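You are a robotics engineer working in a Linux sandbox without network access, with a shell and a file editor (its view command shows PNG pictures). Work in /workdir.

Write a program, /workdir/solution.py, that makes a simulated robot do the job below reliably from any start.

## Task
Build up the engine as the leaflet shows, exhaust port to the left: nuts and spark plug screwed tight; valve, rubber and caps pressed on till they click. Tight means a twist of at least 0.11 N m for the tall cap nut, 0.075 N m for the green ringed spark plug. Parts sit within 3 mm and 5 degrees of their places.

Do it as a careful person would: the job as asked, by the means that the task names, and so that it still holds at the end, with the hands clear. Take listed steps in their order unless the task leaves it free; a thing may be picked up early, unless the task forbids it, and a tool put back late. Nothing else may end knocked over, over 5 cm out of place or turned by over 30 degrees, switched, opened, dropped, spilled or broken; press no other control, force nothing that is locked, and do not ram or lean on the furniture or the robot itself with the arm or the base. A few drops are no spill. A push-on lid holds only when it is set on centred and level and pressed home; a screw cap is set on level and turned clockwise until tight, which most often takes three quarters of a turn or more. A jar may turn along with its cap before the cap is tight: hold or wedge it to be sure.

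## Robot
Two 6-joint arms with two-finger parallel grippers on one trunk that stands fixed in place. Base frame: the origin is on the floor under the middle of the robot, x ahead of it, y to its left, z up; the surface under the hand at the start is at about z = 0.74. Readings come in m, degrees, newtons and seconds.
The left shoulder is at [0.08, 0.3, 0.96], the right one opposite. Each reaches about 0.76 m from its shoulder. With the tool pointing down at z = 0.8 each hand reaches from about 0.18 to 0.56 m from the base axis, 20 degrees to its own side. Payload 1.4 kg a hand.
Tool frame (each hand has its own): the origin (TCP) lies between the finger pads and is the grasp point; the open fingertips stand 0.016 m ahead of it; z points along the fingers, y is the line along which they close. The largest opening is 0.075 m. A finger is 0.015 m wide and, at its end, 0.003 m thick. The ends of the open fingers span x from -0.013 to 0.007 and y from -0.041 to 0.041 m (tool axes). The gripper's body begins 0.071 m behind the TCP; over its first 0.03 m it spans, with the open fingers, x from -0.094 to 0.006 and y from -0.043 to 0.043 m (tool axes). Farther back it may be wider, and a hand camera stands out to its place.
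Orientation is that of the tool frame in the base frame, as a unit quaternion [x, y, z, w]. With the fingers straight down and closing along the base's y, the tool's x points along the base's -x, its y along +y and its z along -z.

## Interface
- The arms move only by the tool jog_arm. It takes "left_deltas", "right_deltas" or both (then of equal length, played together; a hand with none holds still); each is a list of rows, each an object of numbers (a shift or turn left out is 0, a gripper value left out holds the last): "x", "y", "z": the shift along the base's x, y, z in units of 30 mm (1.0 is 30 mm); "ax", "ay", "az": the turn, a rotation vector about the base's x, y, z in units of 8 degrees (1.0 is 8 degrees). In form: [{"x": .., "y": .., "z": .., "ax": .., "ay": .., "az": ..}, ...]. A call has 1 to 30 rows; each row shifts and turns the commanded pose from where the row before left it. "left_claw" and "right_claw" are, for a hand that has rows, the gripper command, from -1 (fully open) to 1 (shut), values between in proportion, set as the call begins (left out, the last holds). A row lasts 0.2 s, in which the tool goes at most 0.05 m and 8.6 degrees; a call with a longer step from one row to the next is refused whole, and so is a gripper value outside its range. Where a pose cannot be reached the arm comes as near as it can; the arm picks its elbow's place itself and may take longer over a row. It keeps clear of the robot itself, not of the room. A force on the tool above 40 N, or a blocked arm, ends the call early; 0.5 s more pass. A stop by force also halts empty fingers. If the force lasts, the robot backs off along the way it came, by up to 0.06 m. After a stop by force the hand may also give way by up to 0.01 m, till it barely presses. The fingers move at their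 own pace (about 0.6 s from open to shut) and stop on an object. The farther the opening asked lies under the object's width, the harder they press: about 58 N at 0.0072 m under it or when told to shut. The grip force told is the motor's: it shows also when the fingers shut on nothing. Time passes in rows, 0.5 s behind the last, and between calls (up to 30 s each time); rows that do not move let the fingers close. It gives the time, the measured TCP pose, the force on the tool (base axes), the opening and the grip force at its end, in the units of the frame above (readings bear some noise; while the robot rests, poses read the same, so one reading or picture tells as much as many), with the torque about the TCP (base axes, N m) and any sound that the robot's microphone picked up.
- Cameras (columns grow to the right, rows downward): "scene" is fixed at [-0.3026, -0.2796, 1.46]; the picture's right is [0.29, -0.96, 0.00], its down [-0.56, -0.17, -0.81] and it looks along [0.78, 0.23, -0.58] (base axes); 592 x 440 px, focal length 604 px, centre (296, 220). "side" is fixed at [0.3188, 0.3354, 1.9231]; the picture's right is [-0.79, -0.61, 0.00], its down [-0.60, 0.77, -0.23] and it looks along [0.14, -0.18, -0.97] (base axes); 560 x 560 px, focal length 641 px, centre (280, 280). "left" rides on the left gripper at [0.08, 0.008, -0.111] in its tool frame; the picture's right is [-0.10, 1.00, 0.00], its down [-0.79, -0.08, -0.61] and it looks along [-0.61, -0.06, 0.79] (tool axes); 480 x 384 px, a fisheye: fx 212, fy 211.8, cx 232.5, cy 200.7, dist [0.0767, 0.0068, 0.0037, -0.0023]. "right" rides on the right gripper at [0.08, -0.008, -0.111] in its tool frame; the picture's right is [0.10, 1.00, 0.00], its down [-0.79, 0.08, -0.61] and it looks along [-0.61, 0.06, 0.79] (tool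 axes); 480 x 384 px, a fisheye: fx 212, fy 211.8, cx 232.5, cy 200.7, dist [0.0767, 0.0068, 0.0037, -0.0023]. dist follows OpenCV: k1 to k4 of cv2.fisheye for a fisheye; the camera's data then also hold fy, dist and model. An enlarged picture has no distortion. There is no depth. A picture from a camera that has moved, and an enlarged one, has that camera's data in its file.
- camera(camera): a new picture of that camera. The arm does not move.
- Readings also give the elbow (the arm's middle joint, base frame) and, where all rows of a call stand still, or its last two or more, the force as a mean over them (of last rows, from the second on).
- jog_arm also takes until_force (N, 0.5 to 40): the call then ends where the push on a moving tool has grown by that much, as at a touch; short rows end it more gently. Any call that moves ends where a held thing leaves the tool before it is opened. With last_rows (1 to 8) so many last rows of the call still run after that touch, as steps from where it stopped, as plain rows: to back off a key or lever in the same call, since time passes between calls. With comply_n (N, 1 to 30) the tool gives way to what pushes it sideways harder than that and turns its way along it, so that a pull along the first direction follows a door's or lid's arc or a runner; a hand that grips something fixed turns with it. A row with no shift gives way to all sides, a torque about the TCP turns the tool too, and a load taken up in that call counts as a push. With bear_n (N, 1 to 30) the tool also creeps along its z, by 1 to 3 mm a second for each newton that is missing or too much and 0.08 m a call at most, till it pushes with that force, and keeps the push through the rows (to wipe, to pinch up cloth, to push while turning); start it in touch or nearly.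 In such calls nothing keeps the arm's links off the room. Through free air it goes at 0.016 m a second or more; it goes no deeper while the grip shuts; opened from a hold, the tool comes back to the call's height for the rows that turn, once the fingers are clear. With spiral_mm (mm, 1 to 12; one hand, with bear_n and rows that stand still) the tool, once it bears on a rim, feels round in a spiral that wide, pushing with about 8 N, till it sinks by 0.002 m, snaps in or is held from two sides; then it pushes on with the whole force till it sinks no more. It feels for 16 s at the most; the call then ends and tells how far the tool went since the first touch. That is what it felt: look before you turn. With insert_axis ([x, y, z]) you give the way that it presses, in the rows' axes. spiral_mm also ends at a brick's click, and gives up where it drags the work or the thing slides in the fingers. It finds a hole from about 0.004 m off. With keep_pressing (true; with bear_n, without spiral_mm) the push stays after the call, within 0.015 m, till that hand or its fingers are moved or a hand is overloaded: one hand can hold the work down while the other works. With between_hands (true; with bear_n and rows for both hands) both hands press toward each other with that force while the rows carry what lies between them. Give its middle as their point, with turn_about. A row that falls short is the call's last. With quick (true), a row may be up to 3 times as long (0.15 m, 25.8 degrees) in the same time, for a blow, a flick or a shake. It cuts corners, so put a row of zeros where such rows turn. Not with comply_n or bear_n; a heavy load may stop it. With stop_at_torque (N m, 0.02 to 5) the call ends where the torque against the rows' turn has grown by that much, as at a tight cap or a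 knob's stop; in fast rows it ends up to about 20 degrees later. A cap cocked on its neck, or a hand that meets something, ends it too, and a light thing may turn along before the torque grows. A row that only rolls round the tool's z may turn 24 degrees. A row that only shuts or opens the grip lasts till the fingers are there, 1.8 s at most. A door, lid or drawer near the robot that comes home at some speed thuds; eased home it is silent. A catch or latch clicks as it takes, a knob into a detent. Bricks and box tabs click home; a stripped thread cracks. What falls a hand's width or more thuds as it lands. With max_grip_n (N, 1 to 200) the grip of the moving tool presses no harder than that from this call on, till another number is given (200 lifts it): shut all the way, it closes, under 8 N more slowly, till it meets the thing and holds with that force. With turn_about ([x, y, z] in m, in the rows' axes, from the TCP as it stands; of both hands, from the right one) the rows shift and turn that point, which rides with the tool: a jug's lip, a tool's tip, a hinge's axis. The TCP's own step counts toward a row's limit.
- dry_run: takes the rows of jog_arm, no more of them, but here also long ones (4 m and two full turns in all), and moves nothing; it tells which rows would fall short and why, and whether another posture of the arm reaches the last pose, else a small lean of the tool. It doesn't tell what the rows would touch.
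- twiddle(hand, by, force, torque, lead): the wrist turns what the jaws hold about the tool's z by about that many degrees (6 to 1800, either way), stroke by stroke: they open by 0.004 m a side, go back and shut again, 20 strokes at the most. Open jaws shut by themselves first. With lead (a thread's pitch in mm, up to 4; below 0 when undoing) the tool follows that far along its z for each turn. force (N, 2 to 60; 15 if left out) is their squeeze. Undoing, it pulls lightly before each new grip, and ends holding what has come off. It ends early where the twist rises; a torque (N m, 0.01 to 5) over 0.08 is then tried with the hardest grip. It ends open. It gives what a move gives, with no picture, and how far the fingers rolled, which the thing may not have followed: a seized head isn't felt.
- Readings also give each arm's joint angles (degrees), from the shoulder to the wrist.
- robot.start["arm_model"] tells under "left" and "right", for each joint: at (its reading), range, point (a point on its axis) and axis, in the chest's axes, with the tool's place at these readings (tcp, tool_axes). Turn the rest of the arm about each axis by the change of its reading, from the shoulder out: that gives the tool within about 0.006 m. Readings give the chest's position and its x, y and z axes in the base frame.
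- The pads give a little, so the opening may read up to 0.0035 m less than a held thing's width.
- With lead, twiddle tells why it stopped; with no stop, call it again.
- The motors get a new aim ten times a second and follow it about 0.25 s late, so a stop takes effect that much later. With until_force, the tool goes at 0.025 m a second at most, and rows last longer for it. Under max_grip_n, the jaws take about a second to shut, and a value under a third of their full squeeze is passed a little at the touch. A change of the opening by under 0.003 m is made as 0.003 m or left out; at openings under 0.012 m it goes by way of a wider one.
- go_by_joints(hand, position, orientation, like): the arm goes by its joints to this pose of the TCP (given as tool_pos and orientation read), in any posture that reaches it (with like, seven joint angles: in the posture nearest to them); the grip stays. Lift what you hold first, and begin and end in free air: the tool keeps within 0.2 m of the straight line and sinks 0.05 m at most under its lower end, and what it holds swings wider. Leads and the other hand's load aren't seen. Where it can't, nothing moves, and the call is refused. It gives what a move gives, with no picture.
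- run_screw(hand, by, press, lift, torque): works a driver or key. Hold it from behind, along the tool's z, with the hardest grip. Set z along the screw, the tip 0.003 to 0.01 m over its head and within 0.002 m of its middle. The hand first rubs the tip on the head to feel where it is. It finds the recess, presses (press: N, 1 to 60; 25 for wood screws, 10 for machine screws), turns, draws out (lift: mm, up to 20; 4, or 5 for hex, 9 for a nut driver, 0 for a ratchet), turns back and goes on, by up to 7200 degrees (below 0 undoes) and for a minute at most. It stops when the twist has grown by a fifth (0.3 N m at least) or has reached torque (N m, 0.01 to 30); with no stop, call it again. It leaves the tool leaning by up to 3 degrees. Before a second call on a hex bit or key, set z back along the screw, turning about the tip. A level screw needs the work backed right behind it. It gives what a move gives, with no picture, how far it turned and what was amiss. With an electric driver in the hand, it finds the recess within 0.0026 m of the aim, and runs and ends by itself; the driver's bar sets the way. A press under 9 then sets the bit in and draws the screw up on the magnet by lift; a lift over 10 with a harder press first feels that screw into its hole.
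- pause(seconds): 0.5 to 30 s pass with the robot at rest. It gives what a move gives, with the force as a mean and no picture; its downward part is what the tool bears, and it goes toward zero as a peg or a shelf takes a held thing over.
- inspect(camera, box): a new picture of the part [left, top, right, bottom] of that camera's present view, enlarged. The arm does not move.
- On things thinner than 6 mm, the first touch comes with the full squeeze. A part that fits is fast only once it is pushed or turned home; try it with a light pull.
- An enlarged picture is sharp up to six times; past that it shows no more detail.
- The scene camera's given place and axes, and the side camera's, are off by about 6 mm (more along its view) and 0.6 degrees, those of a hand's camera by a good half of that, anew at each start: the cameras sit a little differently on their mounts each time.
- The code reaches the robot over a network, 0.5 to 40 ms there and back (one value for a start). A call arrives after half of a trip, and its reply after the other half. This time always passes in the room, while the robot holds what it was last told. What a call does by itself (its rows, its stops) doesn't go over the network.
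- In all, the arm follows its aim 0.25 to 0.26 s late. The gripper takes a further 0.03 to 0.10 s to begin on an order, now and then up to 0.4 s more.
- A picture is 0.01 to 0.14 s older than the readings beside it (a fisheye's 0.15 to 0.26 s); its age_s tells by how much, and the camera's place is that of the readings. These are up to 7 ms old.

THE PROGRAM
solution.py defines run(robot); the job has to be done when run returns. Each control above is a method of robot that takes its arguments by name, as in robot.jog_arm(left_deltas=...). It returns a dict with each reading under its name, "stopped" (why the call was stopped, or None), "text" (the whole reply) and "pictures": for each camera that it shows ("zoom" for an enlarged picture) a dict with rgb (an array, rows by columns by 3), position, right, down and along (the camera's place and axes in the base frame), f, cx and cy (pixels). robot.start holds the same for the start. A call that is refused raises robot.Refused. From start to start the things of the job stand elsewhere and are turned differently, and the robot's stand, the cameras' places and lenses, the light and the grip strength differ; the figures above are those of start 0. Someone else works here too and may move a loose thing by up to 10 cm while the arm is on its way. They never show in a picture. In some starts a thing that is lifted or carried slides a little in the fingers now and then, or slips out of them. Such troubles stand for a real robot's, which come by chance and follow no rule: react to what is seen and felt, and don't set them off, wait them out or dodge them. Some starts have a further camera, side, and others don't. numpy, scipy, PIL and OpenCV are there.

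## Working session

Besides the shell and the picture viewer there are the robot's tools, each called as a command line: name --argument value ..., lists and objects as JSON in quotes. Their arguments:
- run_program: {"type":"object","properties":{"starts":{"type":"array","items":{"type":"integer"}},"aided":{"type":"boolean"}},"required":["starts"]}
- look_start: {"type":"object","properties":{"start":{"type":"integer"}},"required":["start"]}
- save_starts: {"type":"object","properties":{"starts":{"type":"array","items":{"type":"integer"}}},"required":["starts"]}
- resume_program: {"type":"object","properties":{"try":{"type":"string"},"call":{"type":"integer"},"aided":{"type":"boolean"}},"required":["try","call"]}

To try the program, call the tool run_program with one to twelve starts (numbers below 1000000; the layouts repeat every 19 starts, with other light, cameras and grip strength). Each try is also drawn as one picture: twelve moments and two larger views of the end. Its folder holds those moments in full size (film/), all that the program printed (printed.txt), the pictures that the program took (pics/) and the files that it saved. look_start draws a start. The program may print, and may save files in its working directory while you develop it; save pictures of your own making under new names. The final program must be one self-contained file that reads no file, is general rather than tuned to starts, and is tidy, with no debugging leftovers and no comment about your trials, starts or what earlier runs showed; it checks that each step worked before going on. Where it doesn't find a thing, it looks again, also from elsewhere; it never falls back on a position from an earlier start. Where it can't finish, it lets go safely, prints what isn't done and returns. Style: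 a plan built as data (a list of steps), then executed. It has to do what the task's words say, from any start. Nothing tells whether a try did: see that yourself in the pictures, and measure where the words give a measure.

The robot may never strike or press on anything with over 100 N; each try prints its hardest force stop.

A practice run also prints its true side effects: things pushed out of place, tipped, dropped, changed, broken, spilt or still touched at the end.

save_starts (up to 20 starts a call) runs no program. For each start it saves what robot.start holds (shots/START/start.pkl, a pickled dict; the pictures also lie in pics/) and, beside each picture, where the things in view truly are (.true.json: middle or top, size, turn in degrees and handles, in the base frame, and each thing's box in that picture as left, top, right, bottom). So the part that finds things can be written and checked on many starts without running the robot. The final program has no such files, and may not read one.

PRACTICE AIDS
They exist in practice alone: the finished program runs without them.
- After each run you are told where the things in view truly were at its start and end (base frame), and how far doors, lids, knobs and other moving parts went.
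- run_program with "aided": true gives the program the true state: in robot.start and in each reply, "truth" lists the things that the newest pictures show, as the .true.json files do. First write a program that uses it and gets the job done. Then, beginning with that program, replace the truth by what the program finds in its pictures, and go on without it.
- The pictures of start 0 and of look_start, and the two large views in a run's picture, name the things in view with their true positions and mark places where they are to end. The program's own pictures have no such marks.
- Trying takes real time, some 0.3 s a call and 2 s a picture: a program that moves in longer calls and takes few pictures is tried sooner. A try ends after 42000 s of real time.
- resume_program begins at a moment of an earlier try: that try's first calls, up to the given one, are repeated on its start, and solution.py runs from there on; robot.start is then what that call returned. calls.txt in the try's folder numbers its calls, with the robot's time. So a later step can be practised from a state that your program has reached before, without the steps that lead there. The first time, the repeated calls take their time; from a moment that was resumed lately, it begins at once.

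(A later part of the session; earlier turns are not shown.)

```bash
cd /workdir; cat src/c_vision.py src/d_linkage.py
```

```text
# ---------------------------------------------------------------- fitting shapes to pictures

class Frame:
    """A pose within a parent frame, with what is known of it before a fit."""

    fuzz = 0.05  # by how many pixels its outline may seem too large or too small

    def __init__(self, T, parent=None, shape=None):
        self.T, self.parent, self.shape = T.copy(), parent, shape
        self.prior, self.info, self.spread = self.T, np.zeros((6, 6)), np.zeros((6, 6))

    def world(self):
        return self.T if self.parent is None else self.parent.world() @ self.T

    def chain(self):
        return [self] + ([] if self.parent is None else self.parent.chain())

    def doubt(self, shift, turn_by, axes=None):
        """Take the pose as known to these standard deviations, along its own axes or the given ones."""
        sigma = np.r_[np.broadcast_to(shift, 3), np.broadcast_to(turn_by, 3)]
        R = np.eye(3) if axes is None else axes.T @ self.world()[:3, :3]
        both = np.kron(np.eye(2), R)
        self.prior, self.info = self.T.copy(), both.T @ np.diag(sigma ** -2.0) @ both
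        return self


class View:
    """A pinhole picture, taken from a frame whose axes are right, down and along."""

    def __init__(self, picture, frame):
        self.rgb, self.frame = picture["rgb"], frame
        self.f, self.centre = float(picture["f"]), np.array([picture["cx"], picture["cy"]]) - 0.5
        self.size = np.array(self.rgb.shape[1::-1])
        self.soft = cv2.GaussianBlur(self.rgb.astype(np.float32), (0, 0), 0.7)
        self.maps, self.covers = {}, []

    def eye(self):
        return self.frame.world()[:3, 3]

    def project(self, points):
        p = apply(inv(self.frame.world()), points)
        return p[..., :2] / np.maximum(p[..., 2:], 1e-3) * self.f + self.centre

    def inside(self, pixels, border=3):
        return np.all((pixels >= border) & (pixels < self.size - 1 - border), axis=-1)

    def ray(self, pixels):
        flat = (np.asarray(pixels, float) - self.centre) / self.f
        return unit(np.concatenate([flat, np.ones_like(flat[..., :1])], -1)) @ self.frame.world()[:3, :3].T

    def on_level(self, pixels, z):
        ray = self.ray(pixels)
        return self.eye() + ray * (z - self.eye()[2]) / np.minimum(ray[..., 2:], -1e-3)

    def pixel_size(self, point):
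        return float(apply(inv(self.frame.world()), point)[2]) / self.f

    def normals(self, points, along):
        """Pixels of edge points, the normals there, and how squarely each edge is seen."""
        pixels = self.project(points)
        step = self.project(points + along * 1e-4) - pixels
        square = np.linalg.norm(np.cross(unit(points - self.eye()), along), axis=1)
        return pixels, unit(step) @ np.array([[0.0, 1], [-1, 0]]), square

    def steps(self, pixels, normals, reach):
        """The offsets and strengths of colour steps along each normal."""
        offsets = np.arange(-reach - 2, reach + 3, dtype=np.float32)
        profile = 0
        for side in (-1.2, 0, 1.2):
            centre = pixels + side * normals[:, ::-1] * [1, -1]
            grid = (centre[:, None] + offsets[None, :, None] * normals[:, None]).astype(np.float32)
            profile = profile + cv2.remap(self.soft, grid, None, cv2.INTER_LINEAR,
                                          borderMode=cv2.BORDER_REPLICATE) / 3
        change = np.linalg.norm(profile[:, 2:] - profile[:, :-2], axis=2)
        before, peak, after = change[:, :-2], change[:, 1:-1], change[:, 2:]
        is_peak = (peak > before) & (peak >= after)
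        exact = offsets[2:-2] + 0.5 * (after - before) / np.maximum(2 * peak - before - after, 1e-3) * is_peak
        contrast = np.maximum(peak - 2.5, 0) / (profile[:, 2:-2].mean(2) + 40)
        strength = is_peak * contrast / (contrast + 0.06)
        best = np.argsort(-strength, axis=1)[:, :6]
        return np.take_along_axis(exact, best, 1), np.take_along_axis(strength, best, 1)

    def edge_maps(self, shrink):
        """How strongly an edge of each of eight directions lies at or next to each pixel."""
        if shrink not in self.maps:
            small = cv2.resize(self.soft, None, fx=1 / shrink, fy=1 / shrink, interpolation=cv2.INTER_AREA)
            gx, gy = (cv2.Sobel(small, cv2.CV_32F, k, 1 - k) / 4 for k in (1, 0))
            xx, xy, yy = (np.einsum("ijk,ijk->ij", a, b) for a, b in ((gx, gx), (gx, gy), (gy, gy)))
            contrast = np.maximum(np.sqrt(xx + yy) - 3, 0) / (small.mean(2) + 40)
            strength = contrast / (contrast + 0.1) / (xx + yy + 1e-3) ** 3
            maps = []
            for c, s in polygon(1.0, 16)[:8].astype(np.float32):
                response = strength * (c * c * xx + 2 * c * s * xy + s * s * yy) ** 3
                maps.append(cv2.GaussianBlur(response, (0, 0), 0.7))
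            self.maps[shrink] = maps
        return self.maps[shrink]


def unhidden(eye, points, covers, owner=None):
    """Which of the points the covering bodies leave in sight."""
    seen = np.ones(len(points), bool)
    for body in covers:
        if not seen.any():
            break
        back = inv(body.world())
        grow = -0.25 * MM if body is owner else getattr(body, "halo", -0.25 * MM)
        seen[seen] = ~body.shape.hides(apply(back, eye), apply(back, points[seen]), grow)
    return seen


def visible(view, body, covers, most, border=4):
    """The edge points of a body that a view shows: their numbers, points and directions in its frame."""
    T = body.world()
    points, along, exists = body.shape.outline(apply(inv(T), view.eye()))
    pixels, _, square = view.normals(apply(T, points), along @ T[:3, :3].T)
    keep = np.flatnonzero(exists & view.inside(pixels, border) & (square > 0.3))
    keep = keep[thinned(len(keep), 3 * most)]
    covers = [body] + [c for c in dict.fromkeys(view.covers + list(covers)) if c is not body]
    keep = keep[unhidden(view.eye(), apply(T, points[keep]), covers, body)]
    keep = keep[thinned(len(keep), most)]
    return keep, points[keep], along[keep]


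def thinned(count, most):
    return np.sort(np.argsort(np.arange(count) * 0.618034 % 1)[:most])


class Trace:
    """The edges of one body in one view, with the colour steps found near them."""

    def __init__(self, view, body, covers, reach, most):
        self.view, self.body = view, body
        self.numbers, self.points, along = visible(view, body, covers, most)
        T = body.world()
        self.pixels, self.normals, _ = view.normals(apply(T, self.points), along @ T[:3, :3].T)
        self.offsets = self.strengths = np.zeros((0, 1))
        self.swell, self.outward, self.reach = 0.0, np.zeros(0), 4
        if len(self.points):
            grain = view.pixel_size(apply(T, self.points.mean(0)))
            self.reach = int(np.clip(reach / max(grain, 1e-5), 4, 36))
            self.offsets, self.strengths = view.steps(self.pixels, self.normals, self.reach)
            spokes = self.pixels - self.pixels.mean(0)
            self.outward = np.sum(spokes * self.normals, 1) / (np.linalg.norm(spokes, axis=1).mean() + 1)

    def match(self, sigma):
        """The distance from each edge point to its likeliest step, and the belief in that step."""
        moved = np.sum((self.view.project(apply(self.body.world(), self.points)) - self.pixels) * self.normals, 1)
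        errors = self.offsets - (moved + self.swell * self.outward)[:, None]
        belief = self.strengths * np.exp(-0.5 * (errors / sigma) ** 2)
        best = belief.argmax(1)[:, None]
        return np.take_along_axis(errors, best, 1)[:, 0], np.take_along_axis(belief, best, 1)[:, 0]

    def pull(self):
        """The world points, and how a shift of each moves its pixel along the normal."""
        world = apply(self.body.world(), self.points)
        camera = self.view.frame.world()
        p = apply(inv(camera), world)
        slope = np.c_[self.normals, -np.sum(self.normals * p[:, :2], 1) / p[:, 2]] * self.view.f / p[:, 2:]
        return world, slope @ camera[:3, :3].T

    def jacobian(self, free):
        world, slope = self.pull()
        J = np.zeros((len(world), 6 * len(free)))
        for k, frame in enumerate(free):
            sign = (frame in self.body.chain()) - (frame in self.view.frame.chain())
            if sign:
                T = frame.world()
                J[:, 6 * k:6 * k + 6] = sign * np.c_[slope @ T[:3, :3], np.cross(world - T[:3, 3], slope) @ T[:3, :3]]
        return J


def fit(pairs, free, covers=(), reach=2.5 * MM, most=350):
    """Move the free frames till each (view, body) pair's edges lie on colour steps.

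    Gives for each pair the share of its edge points that found a step, and how many there were."""
    size = 6 * len(free)
    for span, finest, shares in ((reach, 1.6, np.linspace(1, 0, 6)), (0, 0.8, (0.6, 0.4, 0.2, 0, 0))):
        traces = [Trace(view, body, covers, span, most) for view, body in pairs]
        for share in shares:
            total = np.diag(np.r_[np.zeros(size), [trace.body.fuzz ** -2 for trace in traces]])
            push = -total @ np.r_[np.zeros(size), [trace.swell for trace in traces]]
            for trace, column in zip(traces, np.eye(len(traces))):
                if len(trace.points):
                    sigma = finest * (0.6 * trace.reach / finest) ** share
                    errors, belief = trace.match(sigma)
                    weight = belief / (belief + 0.25) / max(sigma, 1.0) ** 2 / (1 + len(errors) / 150)
                    J = np.hstack([trace.jacobian(free), np.outer(trace.outward, column)])
                    total += J.T @ (J * weight[:, None])
                    push += J.T @ (weight * errors)
            for k, frame in enumerate(free):
                own = slice(6 * k, 6 * k + 6)
                total[own, own] += frame.info
                push[own] -= frame.info @ between(frame.prior, frame.T)
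            step = np.linalg.solve(total, push)
            for k, frame in enumerate(free):
                frame.T = nudge(frame.T, step[6 * k:6 * k + 6])
            for trace, change in zip(traces, step[size:]):
                trace.swell += change
    spread = np.linalg.inv(total)
    for k, frame in enumerate(free):
        frame.spread = spread[6 * k:6 * k + 6, 6 * k:6 * k + 6]
    return [(float(np.mean(np.minimum(t.match(1.2)[1] / 0.5, 1))) if len(t.points) else 0.0, len(t.points))
            for t in traces]


def gather(layers, pixels, reach):
    """The mean of each pixel's layer round that pixel, for every shift up to reach."""
    total = np.zeros((2 * reach + 1,) * 2, np.float32)
    for layer, (u, v) in zip(layers, np.round(pixels).astype(int).tolist()):
        top, left = max(v - reach, 0), max(u - reach, 0)
        patch = layer[top:max(v + reach + 1, 0), left:max(u + reach + 1, 0)]
        top, left = top - v + reach, left - u + reach
        total[top:top + patch.shape[0], left:left + patch.shape[1]] += patch
    return total / max(len(pixels), 1)


def edge_scores(view, pixels, normals, shrink, reach):
    maps = view.edge_maps(shrink)
    direction = np.round(np.arctan2(normals[:, 1], normals[:, 0]) * 8 / math.pi).astype(int) % 8
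    return gather([maps[d] for d in direction], (pixels + 0.5) / shrink - 0.5, reach)


def best_shift(scores, shrink):
    v, u = np.unravel_index(scores.argmax(), scores.shape)
    return float(scores[v, u]), (np.array([u, v]) - len(scores) // 2) * float(shrink)


def guesses(view, body, covers, motions, reach, shrink, keep=1, most=160):
    """Try world motions of a body, each with every small shift in the picture; the best, with their scores."""
    found, T = [], body.world()
    _, points, along = visible(view, body, covers, most, border=-reach * shrink // 2)
    if len(points) < 8:
        return [(0.0, np.eye(4))]
    for motion in motions:
        world = apply(motion @ T, points)
        pixels, normals, _ = view.normals(world, along @ (motion @ T)[:3, :3].T)
        score, shift = best_shift(edge_scores(view, pixels, normals, shrink, reach), shrink)
        middle = pixels.mean(0)
        found.append((score, about(view.eye(), swing(view.ray(middle), view.ray(middle + shift))) @ motion))
    return sorted(found, key=lambda item: -item[0])[:keep]


def move_frame(frame, motion):
    """Move a frame by a motion given in base axes."""
    frame.T = frame.T @ inv(frame.world()) @ motion @ frame.world()


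# ---------------------------------------------------------------- an arm's joints

JOINTS = [0, 1, 3, 4, 5, 6]
DOWN = np.diag([-1.0, 1.0, -1.0])
MASSES = np.array([0, 1.47, 0.98, 0.47, 0.4, 0.9])
OFFSET, SAG, PLAY, BASE, MOUNT = (slice(k, k + 6) for k in range(0, 30, 6))
USUAL_ERRORS = np.r_[np.zeros(6), np.array([0, 0.04, 0.1, 0.25, 0.4, 0]) * DEG,
                     np.array([-0.16, -0.06, -0.05, -0.1, -0.15, -0.1]) * DEG, np.zeros(12)]
ERROR_SPREAD = np.r_[np.full(6, 2.5 * DEG), np.array([0.01, 0.05, 0.1, 0.25, 0.3, 0.1]) * DEG,
                     np.full(6, 0.1 * DEG), np.full(3, 2 * MM), 0.7 * DEG, 1.2 * DEG, 0.01 * DEG,
                     np.full(3, 0.4 * MM), np.full(3, 0.15 * DEG)]


def turns(axis, angles):
    """The matrices that turn about one of the three axes."""
    R = np.zeros(np.shape(angles) + (3, 3))
    i, j = (axis + 1) % 3, (axis + 2) % 3
    R[..., axis, axis] = 1
    R[..., i, i] = R[..., j, j] = np.cos(angles)
    R[..., j, i] = np.sin(angles)
    R[..., i, j] = -R[..., j, i]
    return R


class Linkage:
    """The geometry of one arm, and the errors of its joint readings as learnt from pictures."""

    def __init__(self, start, side):
        model = start["arm_model"][side]
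        rest = np.radians(model["at"])[JOINTS]
        points, axes = np.array(model["point"])[JOINTS], unit(np.array(model["axis"])[JOINTS])
        wrist = points[4] + axes[4] * np.dot(points[5] - points[4], axes[4])
        steps = np.diff(np.vstack([points[:4], wrist]), axis=0)
        self.bars = (steps[:, 2] + 1j * (steps @ np.cross(axes[1], Z))) * np.exp(-1j * np.r_[0, np.cumsum(rest[1:4])])
        self.foot = points[0] + start["chest position"]
        self.tip = np.array(model["tool_axes"]) @ (model["tcp"] - wrist)
        self.limits = np.radians(model["range"])[JOINTS]
        self.limits[0] = -100 * DEG, 100 * DEG
        self.errors, self.spread = USUAL_ERRORS.copy(), np.diag(ERROR_SPREAD ** 2)
        own = self.solve(pose(np.add(model["tcp"], start["chest position"]), np.array(model["tool_axes"]).T))[0]
        self.signs = np.sign(np.sum(self.links(own)[1] * axes, 1))
        self.zeros = np.round((own - self.signs * rest) / math.pi) * math.pi

    def angles(self, told, position):
        """The joint angles from their rounded readings, refined by the tool's position."""
        q = self.zeros + self.signs * np.radians(told)[JOINTS]
        points, axes, T = self.links(q)
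        J = np.cross(axes, T[:3, 3] - points).T
        return q + J.T @ np.linalg.solve(J @ J.T + 0.1 ** 2 * np.eye(3), position - T[:3, 3])

    def links(self, angles):
        """For joint angles (one set or many): a point on each axis, the axes, and the tool's pose."""
        pitch = np.cumsum(angles[..., 1:4], -1)
        flat = self.bars[0] + np.cumsum(self.bars[1:] * np.exp(1j * pitch), -1)
        flat = np.concatenate([0 * flat[..., :1], 0 * flat[..., :1] + self.bars[0], flat, flat[..., -1:]], -1)
        plane = turns(2, angles[..., 0])
        points = self.foot + flat.imag[..., None] * plane[..., None, :, 0] + flat.real[..., None] * Z
        fork = plane @ turns(1, pitch[..., 2] - math.pi)
        T = np.zeros(angles.shape[:-1] + (4, 4))
        T[..., :3, :3] = fork @ turns(0, math.pi / 2 - angles[..., 4]) @ DOWN @ turns(2, angles[..., 5])
        T[..., :3, 3], T[..., 3, 3] = points[..., 5, :] + T[..., :3, :3] @ self.tip, 1
        across = plane[..., 1]
        return points, np.stack([plane[..., 2], across, across, across, -fork[..., 0], T[..., :3, 2]], -2), T

    def solve(self, T):
        """The joint angles for tool poses, and by what angle they keep clear of their limits."""
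        wrist = T[..., :3, 3] - T[..., :3, :3] @ self.tip - self.foot
        swivel = np.arctan2(wrist[..., 1], wrist[..., 0])
        R = turns(2, -swivel) @ T[..., :3, :3]
        pitch = np.arctan2(-R[..., 0, 2], -R[..., 2, 2]) + math.pi
        rest = wrist[..., 2] + 1j * np.hypot(wrist[..., 0], wrist[..., 1]) - self.bars[0]
        rest = rest - self.bars[3] * np.exp(1j * pitch)
        upper, fore = np.abs(self.bars[1:3])
        cosine = (np.abs(rest) ** 2 - upper ** 2 - fore ** 2) / (2 * upper * fore)
        bend = np.arccos(np.clip(cosine, -1, 1))
        elbow = bend - np.angle(self.bars[2] / self.bars[1])
        shoulder = np.angle(rest / (self.bars[1] + self.bars[2] * np.exp(1j * elbow)))
        angles = np.stack([swivel, shoulder, elbow, wrap(pitch - shoulder - elbow),
                           np.arccos(np.clip(R[..., 1, 2], -1, 1)), np.arctan2(R[..., 1, 0], R[..., 1, 1])], -1)
        room = np.minimum(angles - self.limits[:, 0], self.limits[:, 1] - angles).min(-1)
        spare = upper + fore - np.abs(rest)
        return angles, np.minimum(room, (spare - 4.5 * MM) * DEG / (1.3 * MM))

    def weight(self, angles):
        """The torque of the arm's weight about each joint."""
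        points, axes, T = self.links(angles)
        ends = np.concatenate([points[..., 1:, :], (T @ [-0.04, 0, -0.04, 1])[..., None, :3]], -2)
        outer = np.cumsum(MASSES[::-1])[::-1, None]
        moments = np.cumsum((MASSES[:, None] * (points + ends) / 2)[..., ::-1, :], -2)[..., ::-1, :] - outer * points
        return 9.8 * (axes[..., 1] * moments[..., 0] - axes[..., 0] * moments[..., 1])

    def base(self):
        return shifted(about(self.foot, rot(self.errors[BASE][3:])), self.errors[BASE][:3])

    def slip(self, q, slack=0.0):
        """True joint angles less their readings; slack (-1 to 1) is where each motor stands within its play."""
        return self.errors[OFFSET] + self.errors[SAG] * self.weight(q) + self.errors[PLAY] * slack

    def true(self, q, slack=0.0):
        """The links where they truly are at the given readings."""
        points, axes, T = self.links(q + self.slip(q, slack))
        base = self.base()
        return apply(base, points), axes @ base[:3, :3].T, base @ T

    def readings(self, T):
        """The readings at which the tool truly has these poses, and the room left to the limits."""
        angles, room = self.solve(inv(self.base()) @ T)
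        q = angles - self.slip(angles - self.errors[OFFSET])
        return q, np.minimum(room, np.minimum(q - self.limits[:, 0], self.limits[:, 1] - q).min(-1))

    def jacobian(self, q, point=None):
        points, axes, T = self.true(q)
        return np.c_[np.cross(axes, (T[:3, 3] if point is None else point) - points), axes].T

    def influence(self, q, slack):
        """The tool's true pose, and how each error nudges it."""
        T = self.true(q, slack)[2]
        back = np.kron(np.eye(2), T[:3, :3].T)
        J = back @ self.jacobian(q)
        base = np.eye(6)
        base[:3, 3:] = np.cross(np.eye(3), T[:3, 3] - self.foot).T
        return T, np.hstack([J, J * self.weight(q), J * slack, back @ base, np.eye(6)])


def calibrate(sightings, engine, engine_free):
    """Fit the arms' errors, and the engine's place, to hand poses that were seen relative to the engine."""
    linkages = list(dict.fromkeys(s[0] for s in sightings))
    size = len(ERROR_SPREAD)
    sigma = np.r_[np.array([0.05, 0.05, 0.2]) * (1 if engine_free else 1e-7), np.tile(ERROR_SPREAD, len(linkages))]
    roughness = np.diag(np.r_[np.full(3, 0.5 * MM), np.full(3, 0.1 * DEG)] ** 2)
    for round_number in range(4):
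        total = np.diag(sigma ** -2.0)
        push = total @ np.concatenate([np.zeros(3)] + [USUAL_ERRORS - k.errors for k in linkages])
        for linkage, q, slack, seen, spread in sightings:
            T, influence = linkage.influence(q, slack)
            J = np.zeros((6, len(sigma)))
            first = 3 + size * linkages.index(linkage)
            J[:, first:first + size] = influence
            J[:3, :3] = -T[:3, :3].T @ np.c_[X, Y, np.cross(Z, T[:3, 3] - engine.T[:3, 3])]
            J[3:, 2] = -T[2, :3]
            error = between(nudge(T, linkage.errors[MOUNT]), engine.T @ seen)
            weight = np.linalg.inv(spread + roughness)
            if round_number:
                weight /= 1 + error @ weight @ error / 30
            total += J.T @ weight @ J
            push += J.T @ weight @ error
        spread = np.linalg.inv(total * np.outer(sigma, sigma)) * np.outer(sigma, sigma)
        step = spread @ push
        engine.T = pose(engine.T[:3, 3] + [step[0], step[1], 0], rot(Z * step[2]) @ engine.T[:3, :3])
        for k, linkage in enumerate(linkages):
            own = slice(3 + size * k, 3 + size * (k + 1))
            linkage.errors, linkage.spread = linkage.errors + step[own], spread[own, own]
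```

```bash
cd /workdir; cat src/e_arm.py
```

```text
# ---------------------------------------------------------------- the room and the arms

class Body(Frame):
    """A thing with a shape and a pose."""

    def __init__(self, name, shape, T, parent=None, halo=-0.25 * MM):
        super().__init__(T, parent, shape)
        self.name, self.halo = name, halo

    def centre(self):
        return apply(self.world(), self.shape.middle)


def trunk_shape():
    s = Shape(10)
    s.box((-250, -431, 780), (160, 431, 860), "black")
    s.box((-250, -380, 815), (120, 380, 895), "black")
    for side in (1, -1):
        s.lathe([(60, 850), (60, 1015)], "black", at(55, side * 300))
    s.box((-160, -50, 895), (-30, 50, 1500), "black")
    return s.finish()


class Room:
    """Everything that stands on or by the bench."""

    def __init__(self):
        self.trunk = Body("trunk", trunk_shape(), np.eye(4))
        self.bodies = []
        self.engine = None
        self.walls = np.zeros((0, 4))

    def clearance(self, balls, skip=(), table=True):
        """The least gap between the balls (rows of x, y, z and radius) and the things."""
        balls = balls.reshape(-1, 4)
        least = (balls[:, 2] - balls[:, 3]).min() - TABLE if table else 1.0
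        for wall in self.walls:
            least = min(least, (balls[:, :3] @ wall[:3] + wall[3] - balls[:, 3]).min())
        low, high = (balls[:, :3] - balls[:, 3:]).min(0), (balls[:, :3] + balls[:, 3:]).max(0)
        for body in self.bodies:
            centre = body.centre()
            if body not in skip and norm(centre - np.clip(centre, low, high)) < body.shape.radius + 0.04:
                least = min(least, body.shape.gap(apply(inv(body.world()), balls[:, :3]), balls[:, 3]))
        return least


def carried(poses, balls):
    """Balls given in a frame, at each of its poses."""
    points = balls[:, :3] @ np.swapaxes(poses[..., :3, :3], -1, -2) + poses[..., None, :3, 3]
    return np.concatenate([points, np.broadcast_to(balls[:, 3:], points.shape[:-1] + (1,))], -1)


def hand_balls(opening):
    """Balls that cover the hand; those far from the fingertips are padded, since their place is less sure."""
    finger = FINGER_BALLS + [0, opening / 2, 0, 0]
    balls = np.vstack([finger, finger * [1, -1, 1, 1], PALM_BALLS])
    balls[:, 3] += 0.03 * np.maximum(np.linalg.norm(balls[:, :3] * [1, 0, 1], axis=1) - 0.02, 0)
    return balls


def stance(yaw, pitch, roll=0.0):
    """Tool orientations that lean from straight down towards a heading, then roll about the fingers."""
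    return turns(2, yaw) @ turns(1, -pitch) @ DOWN @ turns(2, roll)


def poses_of(positions, matrices):
    T = np.zeros(np.broadcast_shapes(np.shape(positions)[:-1], np.shape(matrices)[:-2]) + (4, 4))
    T[..., :3, :3], T[..., :3, 3], T[..., 3, 3] = matrices, positions, 1
    return T


FOLDED = np.radians([0, -52, 130, 58, 90, 0])
ROOM_TO_LIMITS = 4 * DEG
MOST_OPEN = 0.075
JOINT_COST = np.array([1.5, 1.0, 1.0, 0.6, 0.6, 0.4])
UNLOADED = np.array([True, False, False, False, True, True])
JITTER = np.array([0.08, 0.13, 0.17, 0.2, 0.2, 0.3]) * DEG
STIFFNESS = np.array([80.0, 80.0, 80.0, 10.0, 10.0, 10.0])


class Arm:
    """One arm with its hand and camera. Poses are the true ones, as far as they are known."""

    def __init__(self, robot, side, room):
        self.robot, self.side, self.room = robot, side, room
        self.linkage = Linkage(robot.start, side)
        self.lens = robot.start["pictures"][side]
        self.other = self.load = self.command = None
        self.fix, self.fixed_at = np.eye(4), FOLDED
        self.q, self.slack = FOLDED, np.zeros(6)
        self.adrift, self.boost = False, np.full(6, 1.1)
        self.droop, self.drag, self.lessons = np.radians([0, -0.3, 0, 0, 0, 0]), np.zeros(6), np.zeros(6)
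        self.read(robot.start)
        axes = rot(rotvec(np.c_[self.lens["right"], self.lens["down"], self.lens["along"]]))
        self.mount = inv(self.told) @ pose(self.lens["position"], axes)

    # ---- readings

    def read(self, reply):
        self.reply = reply
        self.told = pose(reply[self.side + "_tool_pos"], Rotation.from_quat(reply[self.side + "_orientation"]).as_matrix())
        before, self.q = self.q, self.linkage.angles(reply[self.side + "_joint angles"], self.told[:3, 3])
        self.opening = float(reply[self.side + "_opening"])
        if self.command is None:
            self.command = self.q
        self.aim = self.command - self.burden(self.q)
        lead = self.aim - self.q
        loose = np.where(np.abs(lead) > 0.15 * DEG, np.sign(lead), self.slack + (self.q - before) / (0.16 * DEG))
        self.slack = np.clip(np.where(UNLOADED, loose, lead / self.friction(self.q)), -1, 1)
        self.hand = Frame(self.correction(self.q) @ self.modelled())
        self.fingers = [Body("finger", shape, pose((0, side * self.opening / 2, 0)), self.hand, 0.6 * MM)
                        for side, shape in FINGERS.items()]
        self.palm = Body("palm", PALM, np.eye(4), self.hand, 3 * MM)
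        if self.load is not None:
            self.load.parent = self.hand

    def modelled(self):
        return self.linkage.true(self.q, self.slack)[2]

    def correction(self, q):
        """What the last sighting of the engine added to the model; it fades away from that posture."""
        share = math.exp(-(norm(q - self.fixed_at) / 0.6) ** 2)
        anchor = self.linkage.links(self.fixed_at)[2]
        return blend(anchor, self.fix @ anchor, share) @ inv(anchor)

    def learn(self):
        """Keep what a fit has found of the hand's pose."""
        self.fix, self.fixed_at = self.hand.T @ inv(self.modelled()), self.q

    def postures(self, T):
        """The readings that give these poses of the hand, and the room left to the joints' limits."""
        middle = self.linkage.readings(T.reshape(-1, 4, 4)[-1])[0]
        return self.linkage.readings(inv(self.correction(middle)) @ T)

    def friction(self, q):
        """How far the command must be ahead of each joint to keep it moving."""
        load = np.abs(self.linkage.weight(q))
        return (np.array([0.35, 0.35, 0.6, 1.0, 0.95, 0.74]) + load * [0, 0.12, 0.08, 0.25, 0, 0]) * DEG + self.drag

    def burden(self, q):
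        """How far the command must be ahead of each joint to carry the arm and its load."""
        if self.load is None:
            return self.droop
        points, axes, T = self.linkage.links(q)
        centre = (T @ np.r_[apply(self.load.T, self.load.shape.middle), 1])[..., None, :3]
        return self.droop + self.load.kind.weight * np.cross(axes, centre - points)[..., 2] / STIFFNESS

    # ---- keeping clear

    def limb_balls(self, q):
        points, axes, _ = self.linkage.true(q)
        back = unit(points[..., 2, :] - points[..., 3, :])
        knee = points[..., 2, :] + 0.055 * np.cross(axes[..., 2, :], back)
        spans = [(points[..., 1, :], points[..., 2, :], 5, 0.05), (knee, points[..., 3, :], 6, 0.045),
                 (points[..., 4, :], points[..., 4, :] - 0.06 * axes[..., 4, :], 3, 0.04)]
        return np.stack([np.concatenate([a + (b - a) * share, np.full(a.shape[:-1] + (1,), radius)], -1)
                         for a, b, count, radius in spans for share in np.linspace(0, 1, count)], -2)

    def outline(self, q):
        """A few coarse balls for the whole arm."""
        hand = np.array([(-0.04, 0, -0.15, 0.04), (-0.07, 0, -0.07, 0.06), (-0.02, 0, -0.07, 0.06),
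                         (-0.01, 0, -0.015, 0.045), (0.04, 0, -0.122, 0.025), (0.088, 0, -0.122, 0.025)])
        if self.load is not None:
            hand = np.vstack([hand, np.r_[apply(self.load.T, self.load.shape.middle), self.load.shape.radius]])
        return np.concatenate([self.limb_balls(q), carried(self.linkage.true(q)[2], hand)], -2)

    def apart(self, q, other_q):
        a, b = self.outline(q).reshape(-1, 1, 4), self.other.outline(other_q).reshape(1, -1, 4)
        return float((np.linalg.norm(a[..., :3] - b[..., :3], axis=2) - a[..., 3] - b[..., 3]).min())

    def clearance(self, q, opening=None, skip=(), table=True):
        """The least gap between the empty arm, in any of these postures, and the room or the trunk."""
        hand = carried(self.linkage.true(q)[2], hand_balls(self.opening if opening is None else opening))
        limbs = self.limb_balls(q)
        outer = np.concatenate([hand[..., ::3, :], hand[..., -len(PALM_BALLS):, :], limbs[..., 6:, :]], -2).reshape(-1, 4)
        least = min(self.room.trunk.shape.gap(outer[:, :3], outer[:, 3]) - 0.005,
                    self.room.clearance(limbs[..., 3:, :], skip) - 0.01)
        return least if least < 0 else min(least, self.room.clearance(hand, skip, table))

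    def free(self, path):
        """The least gap on a way through open space, the load and the other arm included."""
        skip = [self.load]
        least = min(self.apart(path, self.other.q) - 0.005, self.clearance(path, skip=skip))
        if self.load is not None and least > 0:
            load = carried(self.linkage.true(path)[2] @ self.load.T, self.load.shape.skin)
            outer = load.reshape(-1, 4)
            least = min(least, self.room.clearance(load, skip), self.room.trunk.shape.gap(outer[:, :3], outer[:, 3]))
        return least

    def divided(self, corners, shift, turn_by):
        """Postures along straight lines in joint space, close enough for the tool to move in such steps."""
        path = [corners[0][None]]
        for a, b in zip(corners, corners[1:]):
            T = self.linkage.links(np.linspace(a, b, 9))[2]
            steps = np.array([gap(P, Q) for P, Q in zip(T, T[1:])])
            count = 8 * max(np.linalg.norm(steps[:, :3], axis=1).max() / shift,
                            np.linalg.norm(steps[:, 3:], axis=1).max() / turn_by)
            path.append(np.linspace(a, b, int(count) + 2)[1:])
        return np.vstack(path)

    def detours(self, start, goal):
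        yield []
        for lift in (8, 16, 28):
            up = np.array([0, -lift, 0, lift / 2, 0, 0]) * DEG
            yield [(start + goal) / 2 + up]
            yield [start + up]
            yield [goal + up]
            yield [start + up, goal + up]
        yield [np.r_[q[0], FOLDED[1:]] for q in (start, goal)]
        chance = np.random.default_rng(0)
        for spread in np.linspace(0.1, 0.5, 60):
            up = np.array([0, -spread, 0, 0, 0, 0])
            yield [q + up + chance.normal(0, spread / 2, 6) for q in (start, goal)]

    def route(self, goal):
        """Corners in joint space of a free way to a posture."""
        ends = [min(self.free(q[None]), 0.02) - 0.003 for q in (self.q, goal)]
        limits = self.linkage.limits + [ROOM_TO_LIMITS, -ROOM_TO_LIMITS]
        for detour in self.detours(self.q, goal):
            corners = [self.q] + [np.clip(q, np.maximum(limits[:, 0], [-2, -2, 0.5, -2, 0, -3]), limits[:, 1])
                                  for q in detour] + [goal]
            path = self.divided(corners, 0.02, 8 * DEG)
            if (self.free(path[:3]) > min(ends) and self.free(path[-3:]) > min(ends)
                    and (len(path) < 7 or self.free(path[3:-3]) > max(min(ends), 0.012))):
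                return corners
        raise Trouble(f"the {self.side} arm finds no free way")

    # ---- moving

    def play(self, aims, **options):
        """Command these postures, one a row. Tells why the arm stopped early, if it did."""
        rows, last, aims = [], self.linkage.links(self.command)[2], np.asarray(aims)
        for T in self.linkage.links(aims + self.burden(aims))[2]:
            step = gap(last, T)
            count = int(max(norm(step[:3]) / 0.049, norm(step[3:]) / (8.5 * DEG))) + 1
            values = np.r_[step[:3] / 0.03, step[3:] / (8 * DEG)] / count
            for k in range(count):
                rows.append((dict(zip(("x", "y", "z", "ax", "ay", "az"), values.tolist())),
                             pose(last[:3, 3] + step[:3] * (k + 1) / count,
                                  rot(step[3:] * (k + 1) / count) @ last[:3, :3])))
            last = T
        for first in range(0, len(rows), 30):
            part = rows[first:first + 30]
            reply = self.robot.jog_arm(**{self.side + "_deltas": [row for row, _ in part]}, **options)
            trouble = reply["stopped"] or ("out of reach" if "out of reach" in reply["text"] else None)
            self.command = None if trouble else self.linkage.solve(part[-1][1])[0]
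            self.read(reply)
            if trouble:
                self.adrift = True
                return trouble
        return None

    def follow(self, path, rest=2, push=0.0, free=False):
        """Go along postures, with the command ahead of each joint by its friction and by a push."""
        path = np.vstack([self.q, path])
        leads, lead = [], np.clip((self.aim - self.q) / self.friction(self.q), -1, 1)
        for k in range(1, len(path)):
            ahead = path[min(k + 2, len(path) - 1)] - path[k - 1]
            moving = np.minimum(np.abs(ahead) / (0.12 * DEG), 1) ** 2
            lead = moving * np.sign(ahead) + (1 - moving) * lead * 0.5
            leads.append(lead)
        aims = path[1:] + np.array(leads) * (self.friction(path[1:]) - self.linkage.errors[PLAY]) + push
        eased = [path[-1]] if self.load is not None and self.load.kind.weight else []
        trouble = self.play(np.vstack([aims] + [aims[-1]] * rest + eased))
        record('follow', self, path)
        if free and rest > 1 and not eased and not trouble:
            way = np.sign(path[-1] - path[-2]) * (np.abs(path[-1] - path[-2]) > 0.2 * DEG)
            self.lessons += np.abs(way)
            change = np.abs(way) * np.clip(self.q - path[-1], -DEG, DEG) * np.maximum(1 / (self.lessons + 6), 0.04)
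            self.droop, self.drag = self.droop - change, np.maximum(self.drag - change * way, -0.25 * DEG)
        return trouble

    def travel(self, goal, rest=2):
        """Go through open space to a posture."""
        if self.adrift:
            self.anchor()
        speed = 0.04 if self.load is None else 0.032
        trouble = self.follow(self.divided(self.route(goal), speed, 8 * DEG)[1:], rest, free=True)
        if trouble or np.abs(self.q - goal).max() > 6 * DEG:
            raise Trouble(f"the {self.side} arm did not get through: {trouble}")

    def anchor(self):
        """Set the command anew, since it is not known exactly after a stop."""
        try:
            reply = self.robot.go_by_joints(hand=self.side, position=self.told[:3, 3].tolist(),
                                            orientation=Rotation.from_matrix(self.told[:3, :3]).as_quat().tolist(),
                                            like=list(self.reply[self.side + "_joint angles"]))
        except self.robot.Refused:
            return
        self.command, self.adrift = self.q, False
        self.read(reply)

    def park(self):
        goal = FOLDED + [-5 * DEG, 0, 0, 0, 0, 0]
        if np.abs(self.q - goal).max() > 6 * DEG:
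            self.travel(goal, rest=0)

    def glide(self, goal, step=0.012, rest=2, free=False):
        """Go straight to a pose."""
        way = gap(self.hand.T, goal)
        count = int(max(norm(way[:3]) / step, norm(way[3:]) / (500 * step * DEG))) + 1
        path, room = self.postures(np.array([blend(self.hand.T, goal, (k + 1) / count) for k in range(count)]))
        if room.min() < -3 * DEG:
            raise Trouble(f"the {self.side} arm cannot reach")
        return self.follow(path, rest, free=free)

    def sinking(self, point):
        """The way in which a point of the hand goes down when the shoulder alone turns."""
        return unit(self.linkage.jacobian(self.q, point)[:3, 1])

    def nudge_by(self, error, point, weights):
        """Make up for a small shift and turn of a point of the hand, by a short tug on the fewest joints."""
        J, error, options = weights @ self.linkage.jacobian(self.q, point), weights @ error, []
        for chosen in itertools.product((0, 1), repeat=6):
            step = np.linalg.solve((J * chosen).T @ (J * chosen) + 1e-4 * np.eye(6), (J * chosen).T @ error)
            options.append((norm(error - J @ step) ** 2 + norm(J * chosen * JITTER) ** 2, step))
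        step = min(options[1:], key=lambda option: option[0])[1]
        way, start, play = np.sign(step), self.q, self.linkage.errors[PLAY]
        link = start + play * self.slack
        end, friction = link + step - play * way, self.friction(start) * way
        tug, hold = (np.where(step, end + friction * share, self.aim) for share in (self.boost, 0.55))
        self.play([tug, tug, hold])
        share = (self.q + play * self.slack - link) / np.where(step, step, np.nan)
        trace('   step', step / DEG, 'share', share, 'boost', self.boost)
        self.boost = np.clip(self.boost * np.where(share < 0.45, 1.13, np.where(share > 1.6, 0.88, 1)), 0.7, 2.2)

    def settle(self, goal, tolerance=1.2 * MM, tries=6):
        """Bring the fingertips close to where a pose puts them."""
        weights = np.diag([1, 1, 1, 0.02, 0.02, 0.02])
        for _ in range(tries):
            error = gap(self.hand.T, goal)
            trace('settle', weights @ error * 1000)
            if norm(weights @ error) < tolerance:
                break
            self.nudge_by(error, self.hand.T[:3, 3], weights)

    def sink(self, point, depth):
        """Lower a point of the hand by turning the shoulder alone, which keeps it from straying sideways."""
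        by = depth / -self.linkage.jacobian(self.q, point)[2, 1]
        aims = np.tile(self.q + (self.aim - self.q) * 0.5, (6, 1))
        aims[:, 1] = self.q[1] + self.friction(self.q)[1] * 1.1 + by * np.array([0, 0.25, 0.5, 0.75, 1, 1])
        return self.play(aims)

    def leaning(self, force, point):
        """The lead of the command with which a point of the hand pushes with a force."""
        torque = self.linkage.jacobian(self.q, point)[:3].T @ force
        return torque / STIFFNESS

    def shake(self, point, radius, force, rounds=2):
        """Stir a point of the hand round in small circles while it pushes down."""
        start = self.hand.T
        shares = np.abs(np.sin(np.linspace(0, math.pi, 8 * rounds + 2)[1:])) ** 0.5
        circles = [shifted(start, radius * share * compass(k * math.pi / 4)) for k, share in enumerate(shares)]
        self.follow(self.postures(np.array(circles))[0], rest=0, push=self.leaning(-force * Z, point))

    def press(self, point, force):
        """Push a point of the hand down with a force, and ease off again."""
        start, lead = self.q, self.leaning(-force * Z, point)
        way = gap(*self.linkage.links(np.array([start, start + lead]))[2])
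        shares = np.linspace(0, 1, int(max(norm(way[:3]) / 0.03, norm(way[3:]) / (6 * DEG))) + 2)
        self.play(start + np.r_[shares[1:], 1, 1, shares[-2::-1]][:, None] * lead)
        return "heard" in self.reply["text"]

    def jaws(self, opening, force=200, rows=1):
        """Open or shut the fingers; they press with this force at the most."""
        claw = float(np.clip(1 - 2 * opening / MOST_OPEN, -1, 1))
        return self.play([self.aim] * rows, **{self.side + "_claw": claw}, max_grip_n=force)

    # ---- seeing

    def box_round(self, centre, half):
        """The box of the fisheye picture whose enlargement covers a square, given as slopes off the axis."""
        lens = self.lens
        matrix = np.array([[lens["f"], 0, lens["cx"]], [0, lens.get("fy", lens["f"]), lens["cy"]], [0, 0, 1.0]])
        dist, size = np.array(lens["dist"], float), lens["rgb"].shape[1::-1]
        corners = np.array([[-1, -1], [1, -1], [1, 1], [-1, 1.0]])
        pixels = cv2.fisheye.distortPoints((centre + half * corners)[None], matrix, dist)[0]
        box = np.array([max(pixels[0, 0], pixels[3, 0]), max(pixels[0, 1], pixels[1, 1]),
                        min(pixels[1, 0], pixels[2, 0]), min(pixels[2, 1], pixels[3, 1])])
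        box[:2] = np.clip(box[:2], 0, np.array(size) - 20.0)
        box[2:] = np.clip(box[2:], box[:2] + 20, size)
        return box.tolist()

    def picture(self, point, radius):
        """An enlarged picture of the ball round a point."""
        local = apply(inv(self.hand.T @ self.mount), point)
        depth = max(local[2], 0.03)
        half = min(max(radius * norm(local) / depth ** 2, 0.17), 1.1)
        reply = self.robot.inspect(camera=self.side, box=self.box_round(np.clip(local[:2] / depth, -1.3, 1.3), half))
        view = View(reply["pictures"]["zoom"], Frame(self.mount, self.hand))
        view.arm, view.covers = self, self.fingers + [self.palm]
        return view

    def cover(self):
        """The arm as another camera sees it."""
        return self.fingers + [self.palm, Body("camera", CAMERA, np.eye(4), self.hand, 2 * MM)]

    def viewpoints(self, point, far, rise, want=None):
        """Postures from which the camera sees a point past the fingers, the most convenient first."""
        outward = heading(point - self.linkage.foot)
        yaw, pitch, roll, distance = (a.ravel() for a in np.meshgrid(
            outward + np.arange(-180, 180, 15) * DEG, np.arange(90 - rise[1], 91 - rise[0], 8) * DEG,
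            np.array([-70, -35, 0, 35, 70]) * DEG, np.linspace(*far, 4)))
        R = stance(yaw, pitch, roll)
        eyes = point - R[:, :, 2] * distance[:, None]
        R = R @ turns(1, np.array(11 * DEG))
        q, room = self.linkage.readings(poses_of(eyes - R @ self.mount[:3, 3], R))
        cost = np.linalg.norm((q - self.q) * JOINT_COST, axis=1) + 8 * (distance - far[0])
        if want is not None:
            cost += want(eyes)
        order = [k for k in np.argsort(cost) if room[k] > 2 * ROOM_TO_LIMITS]
        return q[order], eyes[order]

    def face(self, point, far=(0.2, 0.32), rise=(35, 90), want=None, sees=None, avoid=None):
        """Take the camera to where it sees a point. Tells whether there is such a place."""
        ways = 0
        for q, eye in itertools.islice(zip(*self.viewpoints(point, far, rise, want)), 400):
            if avoid is not None and self.apart(q, avoid) < 0.015:
                continue
            if (sees is None or sees(eye)) and self.free(q[None]) > 0.025:
                try:
                    self.travel(q, rest=3)
                    return True
                except Trouble:
                    ways += 1
                    if ways > 2:
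                        break
        return False
```

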